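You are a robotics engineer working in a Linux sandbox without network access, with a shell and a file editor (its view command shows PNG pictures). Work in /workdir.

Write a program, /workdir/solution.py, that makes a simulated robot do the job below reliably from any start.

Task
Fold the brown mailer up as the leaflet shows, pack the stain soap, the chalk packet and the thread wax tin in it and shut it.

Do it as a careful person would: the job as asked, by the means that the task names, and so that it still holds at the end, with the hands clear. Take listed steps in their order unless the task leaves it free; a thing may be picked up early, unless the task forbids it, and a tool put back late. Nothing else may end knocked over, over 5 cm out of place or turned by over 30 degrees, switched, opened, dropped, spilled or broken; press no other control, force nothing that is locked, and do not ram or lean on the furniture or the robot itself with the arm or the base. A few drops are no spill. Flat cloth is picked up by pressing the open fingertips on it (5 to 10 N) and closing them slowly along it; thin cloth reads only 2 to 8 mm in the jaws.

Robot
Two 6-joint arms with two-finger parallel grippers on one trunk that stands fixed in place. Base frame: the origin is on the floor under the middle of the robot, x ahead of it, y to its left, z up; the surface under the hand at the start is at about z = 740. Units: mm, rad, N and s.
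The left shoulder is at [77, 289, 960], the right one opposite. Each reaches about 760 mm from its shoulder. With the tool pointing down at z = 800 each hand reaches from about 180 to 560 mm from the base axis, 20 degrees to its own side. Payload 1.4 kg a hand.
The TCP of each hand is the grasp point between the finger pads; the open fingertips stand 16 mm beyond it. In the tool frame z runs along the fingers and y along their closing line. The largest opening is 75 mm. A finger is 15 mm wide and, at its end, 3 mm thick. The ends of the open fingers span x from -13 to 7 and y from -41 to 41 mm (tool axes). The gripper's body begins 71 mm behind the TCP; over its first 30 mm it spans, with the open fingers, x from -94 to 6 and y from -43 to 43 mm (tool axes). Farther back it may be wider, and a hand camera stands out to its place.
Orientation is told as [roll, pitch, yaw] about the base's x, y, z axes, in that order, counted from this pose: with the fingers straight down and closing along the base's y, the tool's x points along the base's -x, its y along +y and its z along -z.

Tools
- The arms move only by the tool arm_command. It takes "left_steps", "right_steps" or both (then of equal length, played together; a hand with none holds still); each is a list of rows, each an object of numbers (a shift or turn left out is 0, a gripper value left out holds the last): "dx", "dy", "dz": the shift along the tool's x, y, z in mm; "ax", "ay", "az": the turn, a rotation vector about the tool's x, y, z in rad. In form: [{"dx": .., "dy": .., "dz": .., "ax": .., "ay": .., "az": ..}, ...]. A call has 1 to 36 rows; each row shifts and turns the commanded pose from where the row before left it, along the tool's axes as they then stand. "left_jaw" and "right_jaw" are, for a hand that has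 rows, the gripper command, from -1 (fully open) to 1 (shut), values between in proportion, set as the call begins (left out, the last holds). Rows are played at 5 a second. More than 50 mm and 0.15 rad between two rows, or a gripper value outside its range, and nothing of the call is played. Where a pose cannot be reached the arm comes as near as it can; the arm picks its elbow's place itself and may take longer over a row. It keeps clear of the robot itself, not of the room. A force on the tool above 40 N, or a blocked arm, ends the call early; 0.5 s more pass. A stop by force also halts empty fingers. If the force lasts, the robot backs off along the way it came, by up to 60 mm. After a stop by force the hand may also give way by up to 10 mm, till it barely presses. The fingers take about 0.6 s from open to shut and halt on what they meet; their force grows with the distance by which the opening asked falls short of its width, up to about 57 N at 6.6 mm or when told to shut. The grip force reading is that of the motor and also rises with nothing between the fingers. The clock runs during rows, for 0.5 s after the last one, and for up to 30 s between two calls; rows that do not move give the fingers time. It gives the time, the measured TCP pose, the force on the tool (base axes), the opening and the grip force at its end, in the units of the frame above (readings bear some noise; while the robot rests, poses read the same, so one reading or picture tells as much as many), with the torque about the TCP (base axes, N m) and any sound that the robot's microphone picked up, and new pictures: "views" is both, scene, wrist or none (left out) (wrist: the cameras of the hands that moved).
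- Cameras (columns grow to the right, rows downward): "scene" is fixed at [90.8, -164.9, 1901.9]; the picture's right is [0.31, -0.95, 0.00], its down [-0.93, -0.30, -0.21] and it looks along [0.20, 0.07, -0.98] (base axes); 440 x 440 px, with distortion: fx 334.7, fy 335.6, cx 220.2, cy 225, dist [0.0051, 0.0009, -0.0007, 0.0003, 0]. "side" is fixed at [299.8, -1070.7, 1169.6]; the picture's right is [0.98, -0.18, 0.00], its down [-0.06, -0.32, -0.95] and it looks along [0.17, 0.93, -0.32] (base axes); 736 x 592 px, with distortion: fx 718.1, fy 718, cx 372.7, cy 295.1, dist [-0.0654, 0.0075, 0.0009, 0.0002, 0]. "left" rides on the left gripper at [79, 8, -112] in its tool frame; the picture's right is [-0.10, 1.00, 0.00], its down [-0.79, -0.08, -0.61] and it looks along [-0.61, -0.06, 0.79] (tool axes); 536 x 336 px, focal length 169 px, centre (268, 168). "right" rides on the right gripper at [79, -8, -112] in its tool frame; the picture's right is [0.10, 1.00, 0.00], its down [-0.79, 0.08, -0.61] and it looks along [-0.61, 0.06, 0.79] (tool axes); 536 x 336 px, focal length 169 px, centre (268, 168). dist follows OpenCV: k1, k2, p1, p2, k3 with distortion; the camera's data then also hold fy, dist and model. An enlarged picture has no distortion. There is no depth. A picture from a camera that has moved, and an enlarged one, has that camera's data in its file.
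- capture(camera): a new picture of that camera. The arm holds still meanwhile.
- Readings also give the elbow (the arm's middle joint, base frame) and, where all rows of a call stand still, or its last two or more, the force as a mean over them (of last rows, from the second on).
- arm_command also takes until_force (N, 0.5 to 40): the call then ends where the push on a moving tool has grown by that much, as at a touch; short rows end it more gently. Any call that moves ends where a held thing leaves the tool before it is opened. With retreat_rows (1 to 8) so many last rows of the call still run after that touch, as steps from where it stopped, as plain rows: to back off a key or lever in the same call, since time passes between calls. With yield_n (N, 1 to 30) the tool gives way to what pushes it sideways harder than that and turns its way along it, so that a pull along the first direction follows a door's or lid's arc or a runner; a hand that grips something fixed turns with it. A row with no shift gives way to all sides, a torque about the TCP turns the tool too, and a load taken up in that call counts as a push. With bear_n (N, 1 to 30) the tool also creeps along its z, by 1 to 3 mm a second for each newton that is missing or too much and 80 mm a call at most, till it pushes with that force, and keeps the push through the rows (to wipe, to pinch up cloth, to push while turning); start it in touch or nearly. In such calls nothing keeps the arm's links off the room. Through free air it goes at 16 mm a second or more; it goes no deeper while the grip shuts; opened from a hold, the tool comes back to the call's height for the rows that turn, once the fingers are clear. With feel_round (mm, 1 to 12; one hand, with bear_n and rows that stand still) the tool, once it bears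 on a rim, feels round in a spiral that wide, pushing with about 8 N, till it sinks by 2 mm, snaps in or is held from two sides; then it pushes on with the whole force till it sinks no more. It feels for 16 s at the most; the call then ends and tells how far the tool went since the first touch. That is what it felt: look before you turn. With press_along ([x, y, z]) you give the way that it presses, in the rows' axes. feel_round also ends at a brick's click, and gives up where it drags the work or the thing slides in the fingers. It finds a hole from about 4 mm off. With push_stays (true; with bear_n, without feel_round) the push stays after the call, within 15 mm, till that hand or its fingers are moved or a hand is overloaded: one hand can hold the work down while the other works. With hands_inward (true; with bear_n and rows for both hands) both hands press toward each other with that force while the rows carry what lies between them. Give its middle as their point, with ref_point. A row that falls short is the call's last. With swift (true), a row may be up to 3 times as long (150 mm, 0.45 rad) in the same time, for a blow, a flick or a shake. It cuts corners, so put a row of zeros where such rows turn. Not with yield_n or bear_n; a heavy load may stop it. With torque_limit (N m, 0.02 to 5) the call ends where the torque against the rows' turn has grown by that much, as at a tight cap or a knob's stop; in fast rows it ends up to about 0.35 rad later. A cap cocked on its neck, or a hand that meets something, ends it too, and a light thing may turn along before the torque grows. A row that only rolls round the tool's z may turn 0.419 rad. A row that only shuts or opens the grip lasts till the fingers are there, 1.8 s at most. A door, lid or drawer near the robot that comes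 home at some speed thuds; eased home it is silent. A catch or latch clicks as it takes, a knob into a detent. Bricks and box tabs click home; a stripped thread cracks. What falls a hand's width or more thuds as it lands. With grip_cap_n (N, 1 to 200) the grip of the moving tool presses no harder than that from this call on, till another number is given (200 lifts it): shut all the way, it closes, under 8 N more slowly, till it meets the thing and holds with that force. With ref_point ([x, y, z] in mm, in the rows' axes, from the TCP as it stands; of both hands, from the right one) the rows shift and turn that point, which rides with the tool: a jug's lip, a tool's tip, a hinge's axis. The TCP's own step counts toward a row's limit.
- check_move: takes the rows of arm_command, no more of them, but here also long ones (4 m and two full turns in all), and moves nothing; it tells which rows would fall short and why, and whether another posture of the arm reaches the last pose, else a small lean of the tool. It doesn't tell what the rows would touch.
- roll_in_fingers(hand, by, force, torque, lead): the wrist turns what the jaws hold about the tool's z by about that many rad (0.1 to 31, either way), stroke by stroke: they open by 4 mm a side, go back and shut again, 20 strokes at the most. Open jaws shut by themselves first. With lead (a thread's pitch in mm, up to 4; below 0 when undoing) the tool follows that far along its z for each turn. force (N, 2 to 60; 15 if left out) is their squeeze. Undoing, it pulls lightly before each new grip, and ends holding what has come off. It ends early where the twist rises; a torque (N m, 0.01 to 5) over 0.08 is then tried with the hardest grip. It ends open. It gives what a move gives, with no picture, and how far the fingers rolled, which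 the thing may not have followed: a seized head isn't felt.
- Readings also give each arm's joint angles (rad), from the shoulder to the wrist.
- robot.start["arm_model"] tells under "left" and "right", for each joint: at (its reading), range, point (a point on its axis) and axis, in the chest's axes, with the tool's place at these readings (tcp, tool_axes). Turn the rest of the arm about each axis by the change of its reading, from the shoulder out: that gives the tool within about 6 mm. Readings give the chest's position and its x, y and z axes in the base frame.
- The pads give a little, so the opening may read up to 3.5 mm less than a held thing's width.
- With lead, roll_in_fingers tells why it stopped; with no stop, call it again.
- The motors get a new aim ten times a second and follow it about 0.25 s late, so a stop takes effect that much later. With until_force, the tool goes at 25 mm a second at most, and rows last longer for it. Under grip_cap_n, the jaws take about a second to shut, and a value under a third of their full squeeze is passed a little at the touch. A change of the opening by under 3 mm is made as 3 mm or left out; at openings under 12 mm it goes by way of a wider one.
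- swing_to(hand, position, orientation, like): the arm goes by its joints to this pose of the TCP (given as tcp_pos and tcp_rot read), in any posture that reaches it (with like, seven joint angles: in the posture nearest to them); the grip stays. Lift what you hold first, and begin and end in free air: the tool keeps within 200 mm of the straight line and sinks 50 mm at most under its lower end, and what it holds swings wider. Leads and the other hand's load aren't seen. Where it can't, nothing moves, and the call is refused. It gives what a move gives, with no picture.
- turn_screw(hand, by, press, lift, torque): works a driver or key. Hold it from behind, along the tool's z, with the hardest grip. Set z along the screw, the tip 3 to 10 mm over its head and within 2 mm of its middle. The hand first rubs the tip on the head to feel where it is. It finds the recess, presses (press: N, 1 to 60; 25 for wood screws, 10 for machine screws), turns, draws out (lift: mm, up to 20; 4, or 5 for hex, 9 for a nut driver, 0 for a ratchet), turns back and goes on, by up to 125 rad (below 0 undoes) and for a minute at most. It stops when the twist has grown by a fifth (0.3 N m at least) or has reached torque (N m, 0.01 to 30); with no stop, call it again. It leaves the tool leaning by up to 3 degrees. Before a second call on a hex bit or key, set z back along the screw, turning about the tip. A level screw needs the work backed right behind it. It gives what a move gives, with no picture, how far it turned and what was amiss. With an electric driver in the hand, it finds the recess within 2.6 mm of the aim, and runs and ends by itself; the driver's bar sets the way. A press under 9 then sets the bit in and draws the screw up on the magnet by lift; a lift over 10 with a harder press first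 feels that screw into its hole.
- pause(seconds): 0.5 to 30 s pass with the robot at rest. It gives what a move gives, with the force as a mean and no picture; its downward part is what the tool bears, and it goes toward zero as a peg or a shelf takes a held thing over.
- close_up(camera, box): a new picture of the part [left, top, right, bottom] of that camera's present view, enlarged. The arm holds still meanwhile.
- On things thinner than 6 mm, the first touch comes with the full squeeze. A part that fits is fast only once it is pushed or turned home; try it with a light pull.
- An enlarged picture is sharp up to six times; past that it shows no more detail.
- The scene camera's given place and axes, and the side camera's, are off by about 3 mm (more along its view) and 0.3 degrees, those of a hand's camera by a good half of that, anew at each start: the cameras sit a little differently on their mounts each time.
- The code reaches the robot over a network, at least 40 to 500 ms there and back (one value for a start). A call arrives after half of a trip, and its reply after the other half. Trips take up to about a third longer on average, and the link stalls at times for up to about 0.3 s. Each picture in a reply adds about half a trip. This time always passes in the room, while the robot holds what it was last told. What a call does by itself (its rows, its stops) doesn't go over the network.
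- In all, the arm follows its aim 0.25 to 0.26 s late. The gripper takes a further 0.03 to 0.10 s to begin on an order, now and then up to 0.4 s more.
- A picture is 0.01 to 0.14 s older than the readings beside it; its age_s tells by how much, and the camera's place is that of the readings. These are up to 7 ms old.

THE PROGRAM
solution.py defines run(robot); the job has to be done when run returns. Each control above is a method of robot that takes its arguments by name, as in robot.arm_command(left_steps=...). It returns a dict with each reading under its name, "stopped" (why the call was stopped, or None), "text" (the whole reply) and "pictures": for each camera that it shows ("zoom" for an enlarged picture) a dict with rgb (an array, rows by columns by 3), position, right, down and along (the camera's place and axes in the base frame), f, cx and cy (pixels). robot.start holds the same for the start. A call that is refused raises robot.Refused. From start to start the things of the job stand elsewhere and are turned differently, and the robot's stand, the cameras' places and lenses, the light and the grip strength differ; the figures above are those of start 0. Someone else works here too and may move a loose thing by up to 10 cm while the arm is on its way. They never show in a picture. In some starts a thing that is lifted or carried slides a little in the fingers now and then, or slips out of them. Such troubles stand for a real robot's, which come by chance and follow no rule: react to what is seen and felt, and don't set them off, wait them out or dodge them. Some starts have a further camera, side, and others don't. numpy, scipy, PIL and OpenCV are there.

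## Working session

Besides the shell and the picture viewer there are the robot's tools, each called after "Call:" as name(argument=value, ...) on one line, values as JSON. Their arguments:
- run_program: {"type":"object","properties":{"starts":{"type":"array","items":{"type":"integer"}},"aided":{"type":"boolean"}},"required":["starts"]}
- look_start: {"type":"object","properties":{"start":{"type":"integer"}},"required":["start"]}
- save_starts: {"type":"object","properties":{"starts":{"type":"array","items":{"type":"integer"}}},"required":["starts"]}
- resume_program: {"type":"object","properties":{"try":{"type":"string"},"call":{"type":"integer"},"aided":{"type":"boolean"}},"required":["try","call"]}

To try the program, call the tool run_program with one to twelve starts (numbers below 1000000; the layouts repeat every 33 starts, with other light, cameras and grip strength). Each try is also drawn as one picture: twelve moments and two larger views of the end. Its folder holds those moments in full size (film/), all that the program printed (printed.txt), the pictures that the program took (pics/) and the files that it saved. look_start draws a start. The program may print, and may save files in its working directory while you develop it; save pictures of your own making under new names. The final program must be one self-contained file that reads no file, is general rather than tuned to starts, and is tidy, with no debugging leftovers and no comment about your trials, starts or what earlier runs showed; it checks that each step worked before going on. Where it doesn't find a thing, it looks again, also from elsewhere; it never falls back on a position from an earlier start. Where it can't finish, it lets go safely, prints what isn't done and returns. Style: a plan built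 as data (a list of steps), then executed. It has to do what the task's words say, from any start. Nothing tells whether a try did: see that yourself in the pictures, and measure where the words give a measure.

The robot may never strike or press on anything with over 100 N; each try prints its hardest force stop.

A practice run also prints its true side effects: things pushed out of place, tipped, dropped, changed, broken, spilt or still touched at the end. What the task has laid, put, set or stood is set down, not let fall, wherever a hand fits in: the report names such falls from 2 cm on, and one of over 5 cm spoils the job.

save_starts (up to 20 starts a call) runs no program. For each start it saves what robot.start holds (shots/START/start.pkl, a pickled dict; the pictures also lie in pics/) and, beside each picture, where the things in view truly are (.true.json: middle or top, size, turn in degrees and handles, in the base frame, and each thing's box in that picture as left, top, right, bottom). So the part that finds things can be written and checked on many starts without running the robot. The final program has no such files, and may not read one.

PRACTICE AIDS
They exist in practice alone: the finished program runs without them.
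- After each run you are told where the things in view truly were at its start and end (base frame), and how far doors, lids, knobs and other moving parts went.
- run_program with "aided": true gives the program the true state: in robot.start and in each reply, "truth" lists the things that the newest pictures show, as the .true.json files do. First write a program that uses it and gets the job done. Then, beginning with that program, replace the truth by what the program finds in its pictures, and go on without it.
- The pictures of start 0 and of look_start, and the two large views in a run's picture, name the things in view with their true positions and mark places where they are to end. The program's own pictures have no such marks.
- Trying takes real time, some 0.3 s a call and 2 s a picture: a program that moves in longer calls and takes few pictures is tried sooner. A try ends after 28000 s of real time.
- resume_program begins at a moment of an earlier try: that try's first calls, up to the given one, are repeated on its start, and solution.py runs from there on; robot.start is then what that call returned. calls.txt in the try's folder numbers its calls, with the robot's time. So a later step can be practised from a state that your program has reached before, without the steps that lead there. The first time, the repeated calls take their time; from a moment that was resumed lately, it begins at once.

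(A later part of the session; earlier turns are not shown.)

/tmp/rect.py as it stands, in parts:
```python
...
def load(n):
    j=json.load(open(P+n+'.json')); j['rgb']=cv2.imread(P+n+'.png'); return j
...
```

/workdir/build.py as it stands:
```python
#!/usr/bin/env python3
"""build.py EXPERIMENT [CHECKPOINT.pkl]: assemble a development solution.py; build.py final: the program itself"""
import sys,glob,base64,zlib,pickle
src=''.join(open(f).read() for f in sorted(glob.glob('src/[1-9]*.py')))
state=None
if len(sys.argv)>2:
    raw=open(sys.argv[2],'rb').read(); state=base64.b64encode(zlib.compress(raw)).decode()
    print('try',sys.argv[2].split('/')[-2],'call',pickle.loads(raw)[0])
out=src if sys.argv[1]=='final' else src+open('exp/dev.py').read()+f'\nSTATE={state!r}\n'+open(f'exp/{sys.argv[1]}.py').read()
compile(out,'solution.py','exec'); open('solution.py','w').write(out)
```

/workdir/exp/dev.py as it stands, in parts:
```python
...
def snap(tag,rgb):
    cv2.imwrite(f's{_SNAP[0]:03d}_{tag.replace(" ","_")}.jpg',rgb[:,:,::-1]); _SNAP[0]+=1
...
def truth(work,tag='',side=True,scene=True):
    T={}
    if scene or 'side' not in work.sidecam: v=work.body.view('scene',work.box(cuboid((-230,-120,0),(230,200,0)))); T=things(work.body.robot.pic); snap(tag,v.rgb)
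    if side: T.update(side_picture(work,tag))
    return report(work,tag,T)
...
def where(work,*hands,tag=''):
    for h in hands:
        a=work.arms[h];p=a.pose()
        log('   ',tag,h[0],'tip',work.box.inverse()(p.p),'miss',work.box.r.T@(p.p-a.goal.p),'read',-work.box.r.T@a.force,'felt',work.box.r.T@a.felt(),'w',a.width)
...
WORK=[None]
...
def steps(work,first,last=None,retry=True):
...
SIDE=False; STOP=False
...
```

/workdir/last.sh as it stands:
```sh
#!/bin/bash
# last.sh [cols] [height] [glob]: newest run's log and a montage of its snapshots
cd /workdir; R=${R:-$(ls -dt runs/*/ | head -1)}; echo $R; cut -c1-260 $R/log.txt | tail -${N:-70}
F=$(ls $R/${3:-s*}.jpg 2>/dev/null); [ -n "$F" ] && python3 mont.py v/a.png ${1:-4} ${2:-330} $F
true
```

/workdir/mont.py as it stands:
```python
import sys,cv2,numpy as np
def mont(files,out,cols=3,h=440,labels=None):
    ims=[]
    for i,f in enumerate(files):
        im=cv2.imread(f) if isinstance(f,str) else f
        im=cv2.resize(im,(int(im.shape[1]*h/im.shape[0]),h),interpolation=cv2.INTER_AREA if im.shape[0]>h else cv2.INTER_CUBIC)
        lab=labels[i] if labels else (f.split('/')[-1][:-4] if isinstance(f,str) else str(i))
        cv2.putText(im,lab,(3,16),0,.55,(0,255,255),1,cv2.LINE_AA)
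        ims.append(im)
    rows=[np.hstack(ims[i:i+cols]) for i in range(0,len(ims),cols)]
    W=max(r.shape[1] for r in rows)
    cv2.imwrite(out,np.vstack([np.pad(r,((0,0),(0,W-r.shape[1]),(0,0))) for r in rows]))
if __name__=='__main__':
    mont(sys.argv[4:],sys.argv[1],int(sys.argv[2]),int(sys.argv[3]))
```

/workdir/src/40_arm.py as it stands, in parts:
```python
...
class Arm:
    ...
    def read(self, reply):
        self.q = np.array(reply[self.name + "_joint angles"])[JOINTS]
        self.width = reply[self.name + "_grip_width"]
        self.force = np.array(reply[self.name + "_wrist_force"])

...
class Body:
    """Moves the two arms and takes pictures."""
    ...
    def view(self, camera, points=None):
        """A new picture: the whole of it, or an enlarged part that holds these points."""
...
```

View /workdir/runs/062_start14/film.png

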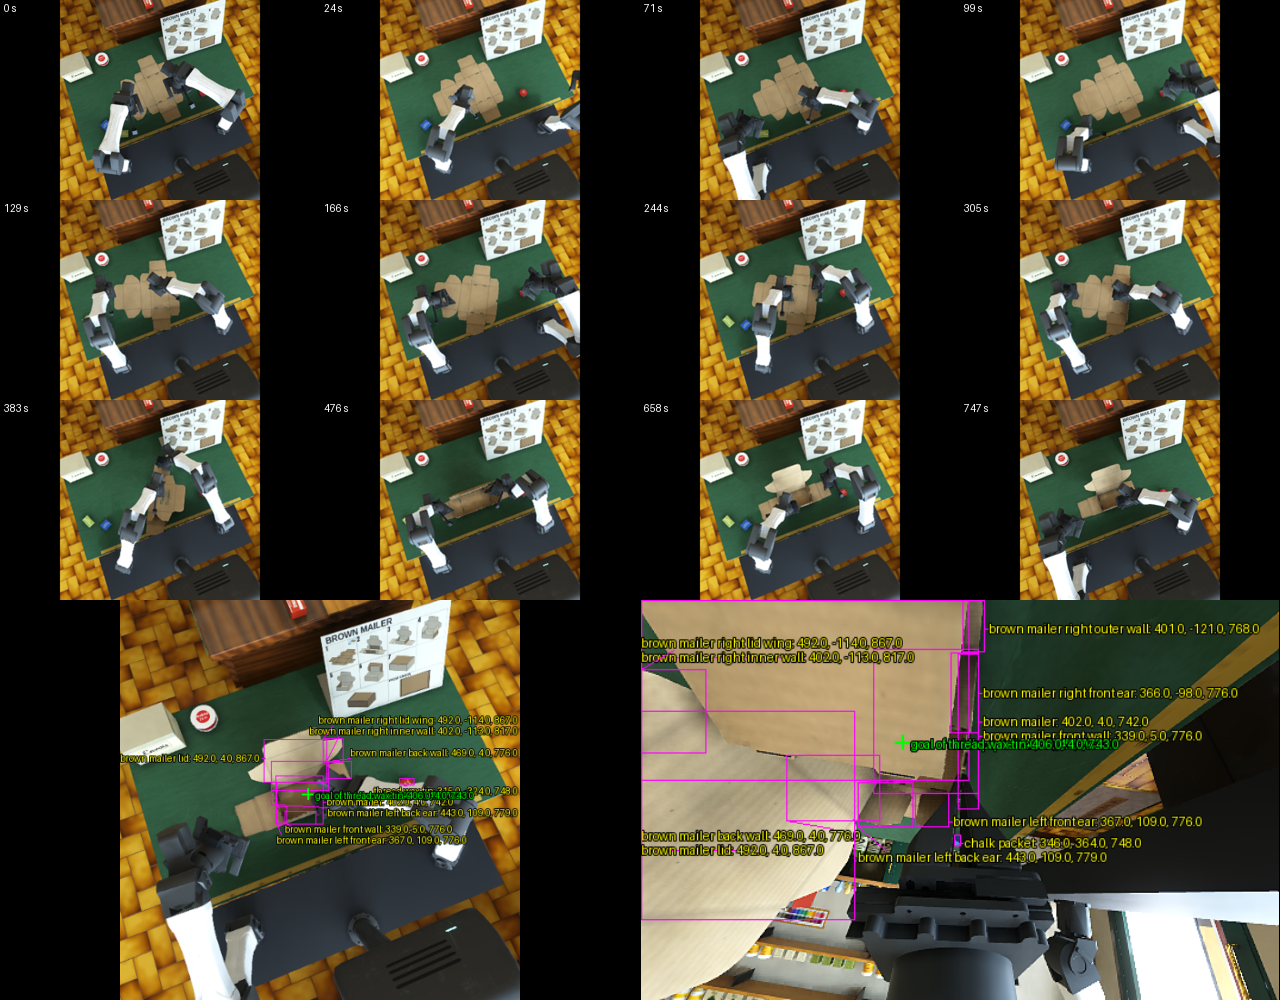

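```bash
cd /workdir; cat >> exp/dev.py <<'E'
TRACE=None
_play=Body.play
def play(self,commands,*a,**k):
    _play(self,commands,*a,**k)
    w=WORK[0]; f=sys._getframe(1)
    while f.f_code.co_name in ('play','drive','move','follow','travel','grip'): f=f.f_back
    if TRACE and w.box:
        mode=TRACE(f.f_code.co_name,f.f_lineno,self.robot.n)
        if mode: where(w,*commands,tag=f'{self.robot.n} {f.f_code.co_name}:{f.f_lineno}')
        if mode and mode>1: truth(w,f'{f.f_code.co_name}{f.f_lineno}',side=mode>2,scene=mode!=3)
        if mode==5:
            for h in commands: snap('wrist',self.view(h).rgb)
Body.play=play
def line(text,nth=0):
    return [i+1 for i,l in enumerate(SOURCE.split('\n')) if text in l][nth]
E
python3 - <<'E'
s=open('/workdir/build.py').read()
s=s.replace("f'\\nSTATE={state!r}\\n'","f'\\nSTATE={state!r}\\nSOURCE={src!r}\\n'")
open('/workdir/build.py','w').write(s)
E
cat > exp/t1.py <<'E'
FEED=True; STOP=True; SIDE=True
L=line('for row in ((54, 104')
TRACE=lambda f,l,n: (2 if l>=L else 1) if f=='roll_side' else 1 if f=='withdraw' else 0
def experiment(work,nxt):
    steps(work,nxt,nxt)
E
python3 build.py t1 runs/059_start14/ck_roll_side_r.pkl; grep -l "F30" runs/0[345]*/log.txt; grep -h -B12 -A6 "F30" runs/04[0-9]*/log.txt | cut -c1-200 | tail -60
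```

```text
try 059_start14 call 281
runs/052_start14/log.txt
runs/054_start14/log.txt
```

Call:
resume_program(try="059_start14", call=281, aided=true)

```text
start 14: the program ran to its end; ended at 749 s after 69 calls; force stops 0; side effects: none; picture: runs/063_start14/film.png
truly, at the start (base frame, mm): brown mailer middle [464.0, -52.0, 741.0], turned 4.0 degrees; stain soap middle [251.0, 278.0, 749.0], turned -108.0 degrees; brown mailer inside top [464.0, -48.0, 743.0], turned 4.0 degrees; chalk packet middle [346.0, 364.0, 748.0], turned -63.0 degrees; thread wax tin middle [315.0, -324.0, 748.0], turned 17.0 degrees; brown mailer left lid wing middle [334.0, 131.0, 741.0], turned to 0.0 degrees (shut 90.0, open 0.0); brown mailer left front ear middle [343.0, -154.0, 741.0], turned to -0.0 degrees (shut 90.0, open 0.0); brown mailer left back ear middle [331.0, 35.0, 741.0], turned to 0.0 degrees (shut 90.0, open 0.0); brown mailer left wall top middle [288.0, -63.0, 741.0], turned to 0.0 degrees (shut 90.0, open 0.0); brown mailer left outer wall middle [326.0, -60.0, 741.0], turned to 0.0 degrees (shut 90.0, open 0.0); brown mailer left inner wall middle [251.0, -65.0, 741.0], turned to 0.0 degrees (shut 90.0, open 0.0); brown mailer lid middle [452.0, 138.0, 741.0], turned to -0.0 degrees (shut 90.0, open 0.0); brown mailer tuck flap middle [446.0, 229.0, 741.0], turned to -0.0 degrees (shut 90.0, open 0.0); brown mailer back wall middle [458.0, 44.0, 741.0], turned to -0.0 degrees (shut 90.0, open 0.0); brown mailer front wall middle [470.0, -147.0, 741.0], turned to 0.0 degrees (shut 90.0, open 0.0); brown mailer right lid wing middle [570.0, 146.0, 741.0], turned to 0.0 degrees (shut 90.0, open 0.0)
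truly, at the end (base frame, mm): brown mailer middle [390.0, 2.0, 741.0], turned -89.0 degrees; stain soap middle [410.0, 466.0, 749.0], turned -154.0 degrees; brown mailer inside top [394.0, 2.0, 743.0], turned -89.0 degrees; chalk packet middle [346.0, 364.0, 748.0], turned -63.0 degrees; thread wax tin middle [315.0, -324.0, 748.0], turned 17.0 degrees; brown mailer left lid wing middle [475.0, 120.0, 868.0], turned to 0.0 degrees (shut 90.0, open 0.0); brown mailer right lid wing middle [478.0, -115.0, 868.0], turned to 0.0 degrees (shut 90.0, open 0.0); brown mailer right wall top middle [391.0, -99.0, 812.0], turned to 70.8 degrees (shut 90.0, open 0.0); brown mailer left front ear middle [353.0, 106.0, 777.0], turned to 80.8 degrees (shut 90.0, open 0.0); brown mailer right front ear middle [355.0, -99.0, 777.0], turned to 89.6 degrees (shut 90.0, open 0.0); brown mailer left inner wall middle [388.0, 215.0, 742.0], turned to -0.0 degrees (shut 90.0, open 0.0); brown mailer right outer wall middle [391.0, -102.0, 776.0], turned to 89.8 degrees (shut 90.0, open 0.0); brown mailer right inner wall middle [391.0, -95.0, 779.0], turned to 108.3 degrees (shut 90.0, open 0.0); brown mailer left wall top middle [389.0, 177.0, 742.0], turned to 0.8 degrees (shut 90.0, open 0.0); brown mailer left back ear middle [428.0, 107.0, 778.0], turned to 79.1 degrees (shut 90.0, open 0.0); brown mailer right back ear middle [429.0, -98.0, 778.0], turned to 89.6 degrees (shut 90.0, open 0.0)
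truly, parts that move: brown mailer left lid wing turns from 90 (shut) to 0 (open) degrees: 0 at the start, 0 to 0.1 on the way, 0 at the end; brown mailer left front ear turns from 90 (shut) to 0 (open) degrees: -0 at the start, -0 to 80.9 on the way, 80.8 at the end; brown mailer left back ear turns from 90 (shut) to 0 (open) degrees: 0 at the start, 0 to 79.1 on the way, 79.1 at the end; brown mailer left wall top turns from 90 (shut) to 0 (open) degrees: 0 at the start, 0 to 1 on the way, 0.8 at the end; brown mailer left outer wall turns from 90 (shut) to 0 (open) degrees: 0 at the start, 0 to 0.1 on the way, 0.1 at the end; brown mailer left inner wall turns from 90 (shut) to 0 (open) degrees: 0 at the start, 0 to 0 on the way, -0 at the end; brown mailer lid turns from 90 (shut) to 0 (open) degrees: -0 at the start, -9.9 to -0 on the way, -9.5 at the end; brown mailer tuck flap turns from 90 (shut) to 0 (open) degrees: -0 at the start, -0.9 to -0 on the way, -0.9 at the end
```

```bash
cd /workdir; N=90 ./last.sh 5 300
```

```text
runs/063_start14/
    288 roll_side:1417 r tip [251.7 -11.3  73.9] miss [ 1.4 -3.3  0.4] read [-1.3  4.1  0.3] felt [-0.1  0.4 -0.4] w 40.0
    292 roll_side:1419 r tip [226.7  -8.    4.3] miss [0.4 0.  0.9] read [-9.8  2.3 -4.4] felt [-7.7  0.   0.2] w 40.7
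    293 roll_side:1420 r tip [182.9  -8.3  76.9] miss [-6.4 -0.3 -4.9] read [-2.8  0.5  2.2] felt [-2.1  0.3 -0.4] w 40.1
    294 roll_side:1422 r tip [246.1  -8.   30.5] miss [-2.4 -0.   2.3] read [ 1.2 -0.5 -2. ] felt [0.6 0.5 1.8] w 40.0
    295 roll_side:1424 r tip [277.6  -8.3  12.7] miss [ 2.6  1.7 -2.3] read [ 2.   4.2 -2.4] felt [ 0.7 -0.2  3.2] w 0.0
    296 roll_side:1425 r tip [255.7 -11.3   6.2] miss [ 0.7 -1.3  1.2] read [-1.1 -0.  -1.5] felt [0.5 0.1 1. ] w 0.0
    297 roll_side:1425 r tip [235.9 -12.6   4.7] miss [-2.1 -2.6 -0.3] read [-4.7 -4.3  2.2] felt [0.3 0.3 1.2] w 0.0
    298 roll_side:1426 r tip [230.4  -7.1  32.6] miss [-1.6  2.9  3. ] read [-4.4 -3.1  2.9] felt [ 0.2 -0.2  0.9] w 0.0
    299 roll_side:1426 r tip [219.5  -8.6  57.9] miss [-2.   1.4  0.3] read [-2.7 -4.1  1.6] felt [ 0.6 -0.6  1.6] w 0.0
    300 roll_side:1426 r tip [201.9  -8.9  83.5] miss [-0.6  0.3 -1.3] read [-2.5 -5.4  1.9] felt [ 0.5 -0.4  1.9] w 0.0
    301 roll_side:1426 r tip [171.9  -8.2 107.8] miss [ 0.4 -4.5 -1.8] read [-2.7 -4.2  0.5] felt [-0.1  0.4  1.1] w 0.0
    302 roll_side:1426 r tip [135.2  -0.9 122.8] miss [-0.6 -2.5 -0.6] read [-1.9 -4.4 -0.4] felt [-0.5  0.8  0.1] w 0.0
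    303 roll_side:1426 r tip [ 96.5   4.7 125.5] miss [-1.7 -2.1 -0.2] read [ 0.4 -3.4 -0.4] felt [0.  0.6 0.6] w 0.0
    304 roll_side:1426 r tip [ 65.4  10.1 118.6] miss [ 0.5 -1.9  1.9] read [-1.3 -1.1 -3.1] felt [-1.9  2.5 -3.1] w 0.0
    305 roll_side:1428 r tip [ 73.4  18.8 115.1] miss [-1.2  3.8  3.7] read [-0.1  0.5 -3.8] felt [-0.9  1.6 -2.3] w 23.9
    306 roll_side:1428 r tip [ 84.1  20.  109. ] miss [-1.1  5.   3.3] read [ 1.4  0.4 -3.6] felt [ 1.4 -1.1  0.6] w 48.1
    307 roll_side:1428 r tip [ 91.4  19.7 105.9] miss [-2.6  4.7  4.9] read [ 1.1  0.  -2.7] felt [ 0.7  0.1 -0.8] w 68.0
    308 roll_side:1431 r tip [85.6 20.3 93.9] miss [0.8 5.3 4.3] read [-3.1  3.5 -3. ] felt [-0.6  1.4 -3.9] w 68.0
[309] roll_side1431: front=86 back=76(80) Lfe=81 Rfe=90(82) Lbe=79 Rbe=94(82) Router=90(0) Rtop=46(0) Rinner=12(0) | box 390 2 -90 tilt 0 err -5.4 -1.5 -0.2
    310 roll_side:1431 r tip [79.7 19.5 78. ] miss [1.3 4.5 0.9] read [-3.2  1.5 -3.4] felt [ 0.5 -0.5 -2.5] w 65.2
[311] roll_side1431: front=86 back=76 Lfe=81 Rfe=90(82) Lbe=79 Rbe=96(82) Router=89(0) Rtop=63(0) Rinner=14(0) | box 390 2 -90 tilt 0 err -5.4 -1.5 -0.2
    312 roll_side:1431 r tip [76.4 15.7 62.2] miss [-0.6  0.7 -0.9] read [-1.5  1.3 -4.9] felt [ 0.9 -0.8 -2.6] w 65.2
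[313] roll_side1431: front=86 back=77 Lfe=81 Rfe=90(82) Lbe=79 Rbe=96(82) Router=90(0) Rtop=63(0) Rinner=35(0) | box 390 2 -90 tilt 0 err -5.4 -1.5 -0.2
    314 roll_side:1431 r tip [80.1 14.3 51.2] miss [ 0.2 -0.7 -0.1] read [-2.1  1.6 -4.2] felt [ 0.4 -0.  -3.7] w 56.3
[315] roll_side1431: front=86 back=77 Lfe=81 Rfe=90(82) Lbe=79 Rbe=94(82) Router=90(0) Rtop=54(0) Rinner=63(0) | box 390 2 -90 tilt 0 err -5.4 -1.5 -0.2
    316 roll_side:1431 r tip [83.9 14.8 43.1] miss [-0.8 -0.2  1.1] read [-2.2  2.2 -3.2] felt [ 0.1  0.4 -3.3] w 46.1
[317] roll_side1431: front=86 back=77 Lfe=81 Rfe=89(82) Lbe=79 Rbe=89(82) Router=88(0) Rtop=47(0) Rinner=87(0) | box 390 2 -90 tilt 0 err -5.4 -1.5 -0.2
    318 roll_side:1431 r tip [81.7 16.9 36.1] miss [-4.2  1.9  5.7] read [-5.1  4.8 -6.4] felt [-0.2  1.7 -4.4] w 43.4
[319] roll_side1431: front=86 back=77 Lfe=81 Rfe=89(82) Lbe=79 Rbe=89(82) Router=89(0) Rtop=45(0) Rinner=96(0) | box 390 2 -90 tilt 0 err -5.4 -1.5 -0.2
    320 roll_side:1431 r tip [80.1 18.8 28.6] miss [-4.9  3.8  7.3] read [-3.   3.1 -7.7] felt [-0.5  2.8 -6.4] w 43.6
[321] roll_side1431: front=86 back=78 Lfe=81 Rfe=89(82) Lbe=79 Rbe=89(82) Router=89(0) Rtop=43(0) Rinner=102(0) | box 390 2 -90 tilt 0 err -5.4 -1.5 -0.2
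    322 roll_side:1432 r tip [84.9 18.1 26. ] miss [-6.1  3.1  5. ] read [-3.1  4.5 -5.7] felt [-0.4  3.8 -6.6] w 31.9
[323] roll_side1432: front=86 back=78 Lfe=81 Rfe=90(82) Lbe=79 Rbe=89(82) Router=90(0) Rtop=43(0) Rinner=112(0) | box 390 2 -90 tilt 0 err -5.4 -1.5 -0.2
    324 roll_side:1433 r tip [98.6 19.8 23.8] miss [0.1 4.8 2.8] read [ 2.1 -2.4  0.2] felt [-0.4  1.5 -4.7] w 8.3
[325] roll_side1433: front=86 back=80 Lfe=81 Rfe=90(82) Lbe=79 Rbe=90(82) Router=90(0) Rtop=56(0) Rinner=124(0) | box 390 2 -90 tilt 0 err -5.4 -1.5 -0.2
    326 roll_side:1436 r tip [97.  20.  24.4] miss [-1.5  5.   3.4] read [ 0.4 -2.  -0.1] felt [-0.2  1.3 -4.2] w 10.3
[327] roll_side1436: front=86 back=82 Lfe=81 Rfe=90(82) Lbe=79 Rbe=90(82) Router=90(0) Rtop=56(0) Rinner=122(0) | box 390 2 -90 tilt 0 err -5.4 -1.5 -0.2
   note 328 ['stopped in row 4 (right hand): the held thing left the tool; the commanded pose is now the measured one']
   note 329 ['stopped in row 2 (right hand): the held thing left the tool; the commanded pose is now the measured one']
    330 roll_side:1437 l tip [-58.2 -62.1  43.2] miss [-0.2  1.6 -0.7] read [  2.2   2.8 -23.6] felt [  0.2  -0.2 -18.8] w 2.3
    330 roll_side:1437 r tip [97.2 22.4 24.7] miss [-2.8  5.7 11.3] read [  1.6   2.1 -22. ] felt [ -0.5   4.6 -14.6] w 9.2
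[331] roll_side1437: front=86 back=83 Lfe=81 Rfe=90(82) Lbe=79 Rbe=90(82) Router=90(0) Rtop=66(0) Rinner=114(0) | box 390 2 -90 tilt 0 err -5.4 -1.5 -0.2
    331 roll_side:1437 l tip [-58.2 -62.1  43.2] miss [-0.2  1.6 -0.7] read [  2.2   2.8 -23.6] felt [  0.2  -0.2 -18.8] w 2.3
    331 roll_side:1437 r tip [97.2 22.4 24.7] miss [-2.8  5.7 11.3] read [  1.6   2.1 -22. ] felt [ -0.5   4.6 -14.6] w 9.2
[332] roll_side1437: front=86 back=83 Lfe=81 Rfe=90(82) Lbe=79 Rbe=90(82) Router=90(0) Rtop=66(0) Rinner=114(0) | box 390 2 -90 tilt 0 err -5.4 -1.5 -0.2
    332 roll_side:1437 r tip [97.2 22.4 24.7] miss [-2.8  5.7 11.3] read [  1.6   2.1 -22. ] felt [ -0.5   4.6 -14.6] w 9.2
[333] roll_side1437: front=86 back=83 Lfe=81 Rfe=90(82) Lbe=79 Rbe=90(82) Router=90(0) Rtop=66(0) Rinner=114(0) | box 390 2 -90 tilt 0 err -5.4 -1.5 -0.2
    334 roll_side:1439 r tip [100.3  19.4  19.4] miss [0.3 2.6 6. ] read [  1.8   4.3 -27. ] felt [ -0.1   4.1 -18.2] w 9.2
[335] roll_side1439: front=86 back=83 Lfe=81 Rfe=90(82) Lbe=79 Rbe=90(82) Router=90(0) Rtop=69(0) Rinner=111(0) | box 390 2 -90 tilt 0 err -5.4 -1.5 -0.2
    336 roll_side:1439 r tip [99.8 20.1 19.3] miss [-0.2  3.3  5.9] read [  1.9   4.9 -33.6] felt [  0.2   4.3 -22.5] w 9.2
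[337] roll_side1439: front=86 back=83 Lfe=81 Rfe=90(82) Lbe=79 Rbe=90(82) Router=90(0) Rtop=72(0) Rinner=108(0) | box 390 2 -89 tilt 0 err -5.4 -1.5 -1.2
    338 withdraw:921 r tip [98.8 21.5 22. ] miss [-1.2  4.8  8.5] read [ 0.3  4.4 -6.3] felt [-0.6  3.1 -7.5] w 9.4
    339 withdraw:922 r tip [96.8 22.9 22.7] miss [-3.2  6.2  9.2] read [ 0.9  2.  -3.4] felt [-0.3  1.6 -5.3] w 44.3
    340 withdraw:923 r tip [105.1 -38.7  77.5] miss [ 5.1 -0.8 -6.5] read [ 2.1 -4.6  1.5] felt [ 0.1 -1.6  2.6] w 44.3
    341 withdraw:921 l tip [-58.2 -62.6  42.9] miss [-0.2  1.1 -1.1] read [ 2.6  2.4 -1.2] felt [ 0.  -0.4  1.6] w 2.3
    342 withdraw:922 l tip [-54.2 -64.9  43.6] miss [ 3.8 -1.2 -0.3] read [0.5 1.2 0.1] felt [-0.4  0.   1.2] w 43.9
    343 withdraw:923 l tip [-75.4 -66.1 111.1] miss [7.  0.5 0.4] read [-0.4  1.   3.4] felt [-0.8  0.1  1.3] w 43.9
[348] roll_side_r: front=88 back=82(88) Lfe=81 Rfe=90 Lbe=79 Rbe=90 Router=90 Rtop=71(90) Rinner=108(90) | box 390 2 -89 tilt 0 err -3.0 -0.7 -0.4
Traceback (most recent call last):
  File "solution.py", line 1729, in run
    try: experiment(work,nxt)
         ~~~~~~~~~~^^^^^^^^^^
  File "solution.py", line 1756, in experiment
    steps(work,nxt,nxt)
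    ~~~~~^^^^^^^^^^^^^^
  File "solution.py", line 1712, in steps
    log('END time',work.body.robot.last['time'],'calls',work.body.robot.n); return True
                   ~~~~~~~~~~~~~~~~~~~~^^^^^^^^
KeyError: 'time'

     l tip [-247.1 -101.8  305.1] miss [2.6 2.7 5.1] read [-0.8  0.3  1.1] felt [-0.7 -0.  -0.4] w 74.9
     r tip [ 250.1 -106.4  300.7] miss [-0.2  3.1  0.7] read [ 2.3 -0.3  2.4] felt [-0.1 -0.2 -0.6] w 75.1
[350] crash: front=88 back=82(88) Lfe=81 Rfe=90 Lbe=79 Rbe=90 Router=90 Rtop=71(90) Rinner=108(90) | box 390 2 -89 tilt 0 err -3.0 -0.7 -0.4
```

```bash
cd /workdir; grep -il "click\|sound\|heard" runs/*/log.txt runs/*/printed.txt runs/*/calls.txt | head; grep -ih "click\|sound\|heard" runs/*/log.txt runs/*/printed.txt | cut -c1-200 | sort | uniq -c | head -20; grep -B14 -A8 "F30" runs/052_start14/log.txt | cut -c1-200;  grep -B14 -A8 "F30" runs/054_start14/log.txt | cut -c1-200
```

```text
runs/051_start14/log.txt
runs/052_start14/log.txt
      1    note 308 ['heard: click, click']
      1    note 311 ['heard: click, click']
[307] F18: front=86 back=84 Lfe=84 Rfe=90 Lbe=79 Rbe=90 Router=90 Rtop=78 Rinner=102 lid=-6 | ? Ltop,Linner,Lwing,tuck | ([414.0, -5.0, 741.0], -89.0, 0)
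     r tip [100.1  26.5  23.4] miss [ 0.1  9.8 10. ] read [ -0.8   2.7 -24.2] felt [ -0.6   2.2 -15.2] w 9.5
   note 308 ['heard: click, click']
[309] F26: front=87 back=88 Lfe=84 Rfe=90 Lbe=79 Rbe=90 Router=90 Rtop=86 Rinner=94 lid=-6 | ? Ltop,Linner,Lwing,tuck | ([414.0, -4.0, 741.0], -89.0, 0)
     r tip [103.1  23.   17. ] miss [3.1 6.3 3.6] read [ -0.7   1.1 -27.3] felt [ -0.2   1.6 -18.4] w 9.5
[311] F30: front=87 back=88 Lfe=84 Rfe=90 Lbe=79 Rbe=90 Router=90 Rtop=91 Rinner=90 lid=-6 | ? Ltop,Linner,Lwing,tuck | ([414.0, -4.0, 741.0], -89.0, 0)
     r tip [103.1  23.1  16.8] miss [3.1 6.4 3.3] read [  0.1   0.9 -31.2] felt [  0.    1.5 -20.4] w 9.5
[313] F33: front=87 back=88 Lfe=84 Rfe=90 Lbe=79 Rbe=90 Router=90 Rtop=91 Rinner=90 lid=-6 | ? Ltop,Linner,Lwing,tuck | ([414.0, -4.0, 741.0], -89.0, 0)
     r tip [102.9  23.6  17. ] miss [2.9 6.9 3.5] read [ -0.6   1.3 -34.5] felt [  0.1   1.6 -22. ] w 9.7
[318] open: front=87 back=88 Lfe=84 Rfe=90 Lbe=79 Rbe=90 Router=90 Rtop=90 Rinner=89 lid=-7 | ? Ltop,Linner,Lwing,tuck | ([414.0, -5.0, 742.0], -89.0, 0)
[325] parked: front=88 back=88 Lfe=84 Rfe=90 Lbe=79 Ltop=1 Router=90 Rtop=90 Rinner=89 lid=-8 | ? Rbe,tuck | ([414.0, -5.0, 741.0], -89.0, 0)
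0.7 [410.7  -5.2 740. ] -88.9
checkpoint right at call 326
  land [-252.2   -9.4    0.5] catch [-253.2   -9.3    0.7] felt [ 6.7 -0.5 -5.8]
[379] o9: front=88 back=88 Lfe=90 Rfe=90 Louter=90 Ltop=69 Linner=110 Router=90 Rtop=90 Rinner=90 lid=-4 | ? Lbe,Rbe,Rwing,tuck | ([417.0, -5.0, 742.0], -90.0, 0)
     l tip [-98.8  20.   22.5] miss [1.7 5.  1.5] read [ 0.4  0.4 -0.8] felt [ 0.   3.  -5.3] w 10.3
[382] F18: front=88 back=88 Lfe=90 Rfe=90 Louter=90 Ltop=82 Linner=98 Router=90 Rtop=90 Rinner=90 lid=-6 | ? Lbe,Rbe,Rwing,tuck | ([417.0, -5.0, 741.0], -90.0, 0)
     l tip [-98.9  22.1  22. ] miss [1.1 5.3 8.5] read [  0.6   5.5 -25.7] felt [  0.1   4.7 -16.9] w 10.1
[384] F26: front=88 back=89 Lfe=90 Rfe=90 Louter=90 Ltop=91 Linner=89 Router=90 Rtop=90 Rinner=90 lid=-6 | ? Lbe,Rbe,Rwing,tuck | ([417.0, -5.0, 741.0], -90.0, 0)
     l tip [-103.1   18.7   14.5] miss [-3.1  2.   1.1] read [  0.4   2.1 -27.8] felt [ -0.5   3.9 -20.1] w 9.5
[386] F30: front=88 back=89 Lfe=90 Rfe=90 Louter=90 Ltop=91 Linner=89 Router=90 Rtop=90 Rinner=90 lid=-6 | ? Lbe,Rbe,Rwing,tuck | ([417.0, -5.0, 741.0], -90.0, 0)
     l tip [-102.9   19.2   14.4] miss [-2.9  2.5  0.9] read [ -0.7   2.3 -31.2] felt [ -0.6   3.9 -22.1] w 9.5
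[391] open: front=89 back=90 Lfe=90 Rfe=90 Lbe=90 Louter=90 Ltop=90 Linner=89 Router=90 Rtop=90 Rinner=90 lid=-6 | ? Rbe,Rwing,tuck | ([417.0, -5.0, 743.0], -90.0, 1)
[398] parked: front=89 Lfe=90 Rfe=90 Louter=90 Ltop=90 Linner=89 Router=90 Rtop=90 Rinner=90 | ? back,Lbe,Rbe,lid,tuck | ([417.0, -4.0, 741.0], -90.0, 0)
0.7 [413.4  -5.1 740. ] -89.5
checkpoint tray at call 399
```

View /workdir/v/a.png

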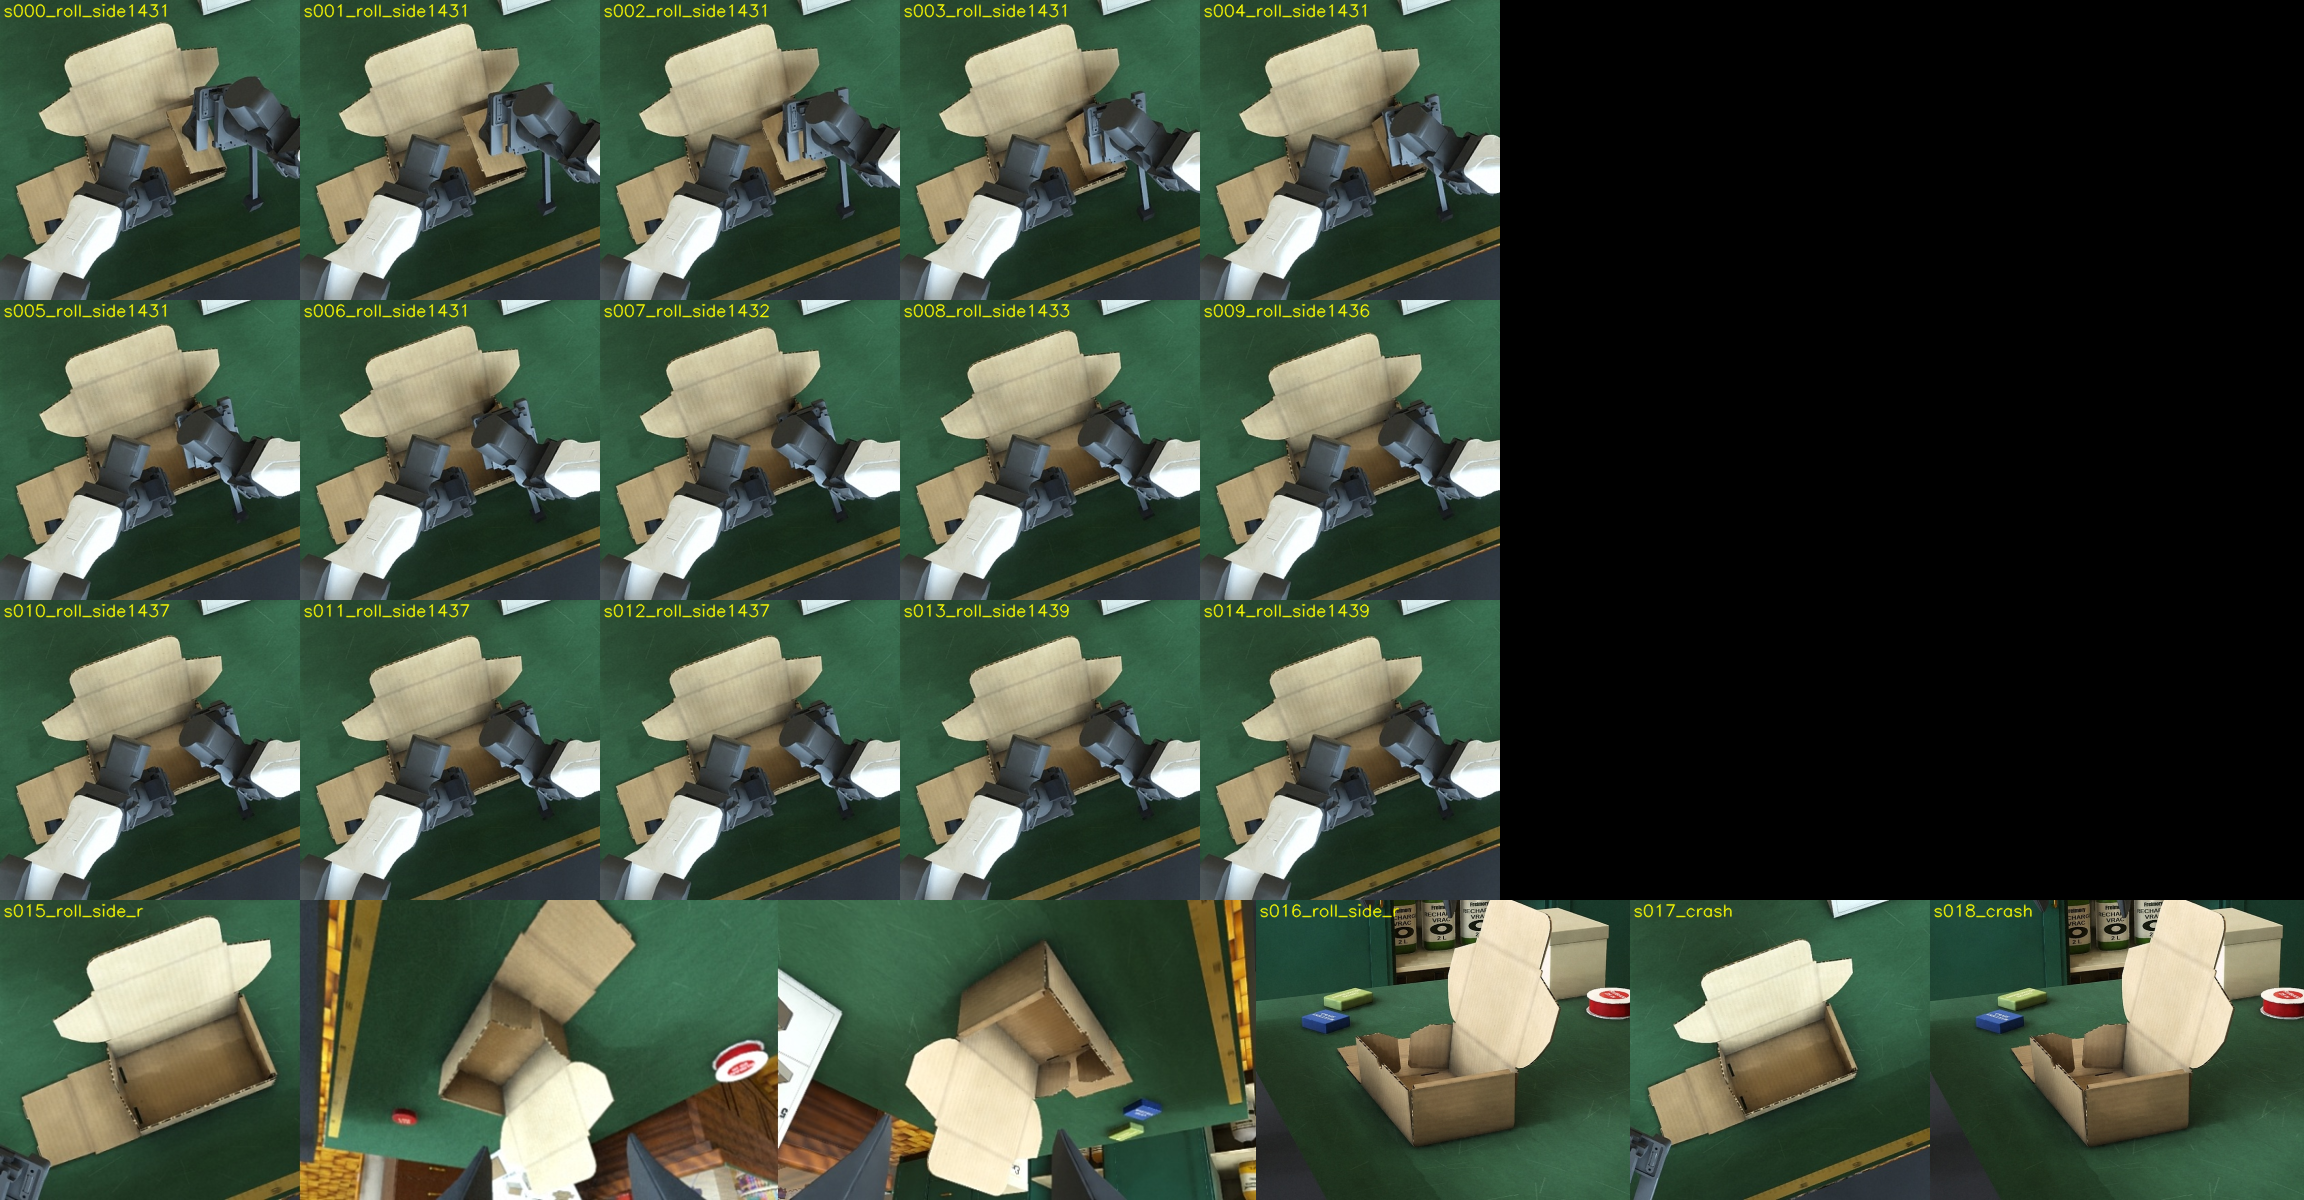

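```bash
cd /workdir; python3 - <<'E'
import pickle,cv2,numpy as np,glob
f=sorted(glob.glob('runs/063_start14/look_*.pkl'))[-1]
d=pickle.load(open(f,'rb'))
ims=[cv2.imdecode(v['png'],1) for v in d['views']]
print([i.shape for i in ims],[v['focal'] for v in d['views']])
out=np.hstack([cv2.resize(i,(i.shape[1]*700//i.shape[0],700),interpolation=cv2.INTER_CUBIC) for i in ims[1:]])
out=(255*(out/255.)**.7).astype(np.uint8)
cv2.imwrite('v/b.png',out)
E
cat runs/054_start14/log.txt | cut -c1-190 | head -40; cat runs/051_start14/log.txt | cut -c1-190 | tail -22
```

```text
[(440, 440, 3), (336, 536, 3), (336, 536, 3)] [array([1198.4, 1198.4]), array([308.1, 308.1]), array([373., 373.])]
[379] o9: front=88 back=88 Lfe=90 Rfe=90 Louter=90 Ltop=69 Linner=110 Router=90 Rtop=90 Rinner=90 lid=-4 | ? Lbe,Rbe,Rwing,tuck | ([417.0, -5.0, 742.0], -90.0, 0)
     l tip [-98.8  20.   22.5] miss [1.7 5.  1.5] read [ 0.4  0.4 -0.8] felt [ 0.   3.  -5.3] w 10.3
[382] F18: front=88 back=88 Lfe=90 Rfe=90 Louter=90 Ltop=82 Linner=98 Router=90 Rtop=90 Rinner=90 lid=-6 | ? Lbe,Rbe,Rwing,tuck | ([417.0, -5.0, 741.0], -90.0, 0)
     l tip [-98.9  22.1  22. ] miss [1.1 5.3 8.5] read [  0.6   5.5 -25.7] felt [  0.1   4.7 -16.9] w 10.1
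[384] F26: front=88 back=89 Lfe=90 Rfe=90 Louter=90 Ltop=91 Linner=89 Router=90 Rtop=90 Rinner=90 lid=-6 | ? Lbe,Rbe,Rwing,tuck | ([417.0, -5.0, 741.0], -90.0, 0)
     l tip [-103.1   18.7   14.5] miss [-3.1  2.   1.1] read [  0.4   2.1 -27.8] felt [ -0.5   3.9 -20.1] w 9.5
[386] F30: front=88 back=89 Lfe=90 Rfe=90 Louter=90 Ltop=91 Linner=89 Router=90 Rtop=90 Rinner=90 lid=-6 | ? Lbe,Rbe,Rwing,tuck | ([417.0, -5.0, 741.0], -90.0, 0)
     l tip [-102.9   19.2   14.4] miss [-2.9  2.5  0.9] read [ -0.7   2.3 -31.2] felt [ -0.6   3.9 -22.1] w 9.5
[391] open: front=89 back=90 Lfe=90 Rfe=90 Lbe=90 Louter=90 Ltop=90 Linner=89 Router=90 Rtop=90 Rinner=90 lid=-6 | ? Rbe,Rwing,tuck | ([417.0, -5.0, 743.0], -90.0, 1)
[398] parked: front=89 Lfe=90 Rfe=90 Louter=90 Ltop=90 Linner=89 Router=90 Rtop=90 Rinner=90 | ? back,Lbe,Rbe,lid,tuck | ([417.0, -4.0, 741.0], -90.0, 0)
0.7 [413.4  -5.1 740. ] -89.5
checkpoint tray at call 399
    misses (-2 -11 -8) (-2 -2 2) (-0 6 6)
[297] lean: front=87 back=82 Lfe=84 Rfe=89 Lbe=79 Rbe=89 Router=88 Rtop=60 Rinner=82 lid=-6 | ? Ltop,Linner,Lwing,tuck | ([414.0, -5.0, 742.0], -89.0, 0)
     r tip [86.6 22.2 37.3] miss [-0.4  6.2  6.1] read [ 0.4  1.5 -3. ] felt [-0.2  2.3 -0.4] w 42.5
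[304] o9: front=86 back=83 Lfe=84 Rfe=90 Lbe=79 Rbe=90 Router=90 Rtop=67 Rinner=113 lid=-7 | ? Ltop,Linner,Lwing,tuck | ([414.0, -5.0, 741.0], -89.0, 0)
     r tip [101.6  25.2  35.8] miss [1.6 4.4 9. ] read [-1.1  4.7 -7. ] felt [-1.4  3.8 -7.3] w 9.5
4.0
checkpoint o9 at call 304
[306] F6: front=87 back=83 Lfe=84 Rfe=90 Lbe=79 Rbe=90 Router=90 Rtop=68 Rinner=111 lid=-6 | ? Ltop,Linner,Lwing,tuck | ([414.0, -5.0, 741.0], -89.0, 0)
     r tip [100.2  26.6  25.8] miss [0.2 5.8 7.1] read [ 1.1 -0.1 -9.7] felt [-0.7  1.9 -8.2] w 9.4
[308] F14: front=86 back=83 Lfe=84 Rfe=90 Lbe=79 Rbe=90 Router=90 Rtop=71 Rinner=109 lid=-6 | ? Ltop,Linner,Lwing,tuck | ([414.0, -5.0, 741.0], -89.0, 0)
     r tip [100.   26.9  25.4] miss [-0.   6.1  9.7] read [  0.3   3.8 -22.4] felt [ -0.6   2.6 -13.3] w 9.4
[310] F22: front=86 back=83 Lfe=84 Rfe=90 Lbe=79 Rbe=90 Router=90 Rtop=78 Rinner=102 lid=-7 | ? Ltop,Linner,Lwing,tuck | ([414.0, -4.0, 741.0], -89.0, 0)
     r tip [103.1  23.9  19.4] miss [3.1 3.1 3.7] read [  0.1   2.7 -26.9] felt [ -0.2   1.9 -16.8] w 9.5
   note 311 ['heard: click, click']
[313] F28: front=87 back=86 Lfe=84 Rfe=90 Lbe=79 Rbe=90 Router=90 Rtop=84 Rinner=97 lid=-6 | ? Ltop,Linner,Lwing,tuck | ([414.0, -4.0, 741.0], -89.0, 0)
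     r tip [102.4  24.   19.5] miss [2.4 3.2 3.8] read [  0.9   2.9 -31.4] felt [  0.1   2.5 -20.9] w 9.5
[315] F0: front=87 back=87 Lfe=84 Rfe=90 Lbe=79 Rbe=90 Router=90 Rtop=85 Rinner=95 lid=-7 | ? Ltop,Linner,Lwing,tuck | ([414.0, -4.0, 742.0], -89.0, 0)
     r tip [100.7  26.   22.4] miss [0.7 5.2 5.6] read [-0.6  1.6  0.6] felt [-0.9  1.7 -5.2] w 9.5
[318] open: front=87 back=87 Lfe=84 Rfe=90 Lbe=79 Rbe=90 Router=90 Rtop=84 Rinner=95 lid=-7 | ? Ltop,Linner,Lwing,tuck | ([414.0, -5.0, 742.0], -89.0, 0)
     r tip [99.8 26.1 23.1] miss [-0.2  5.3  6.4] read [-0.4  0.2  1.8] felt [-0.9  1.8 -5. ] w 29.5
```

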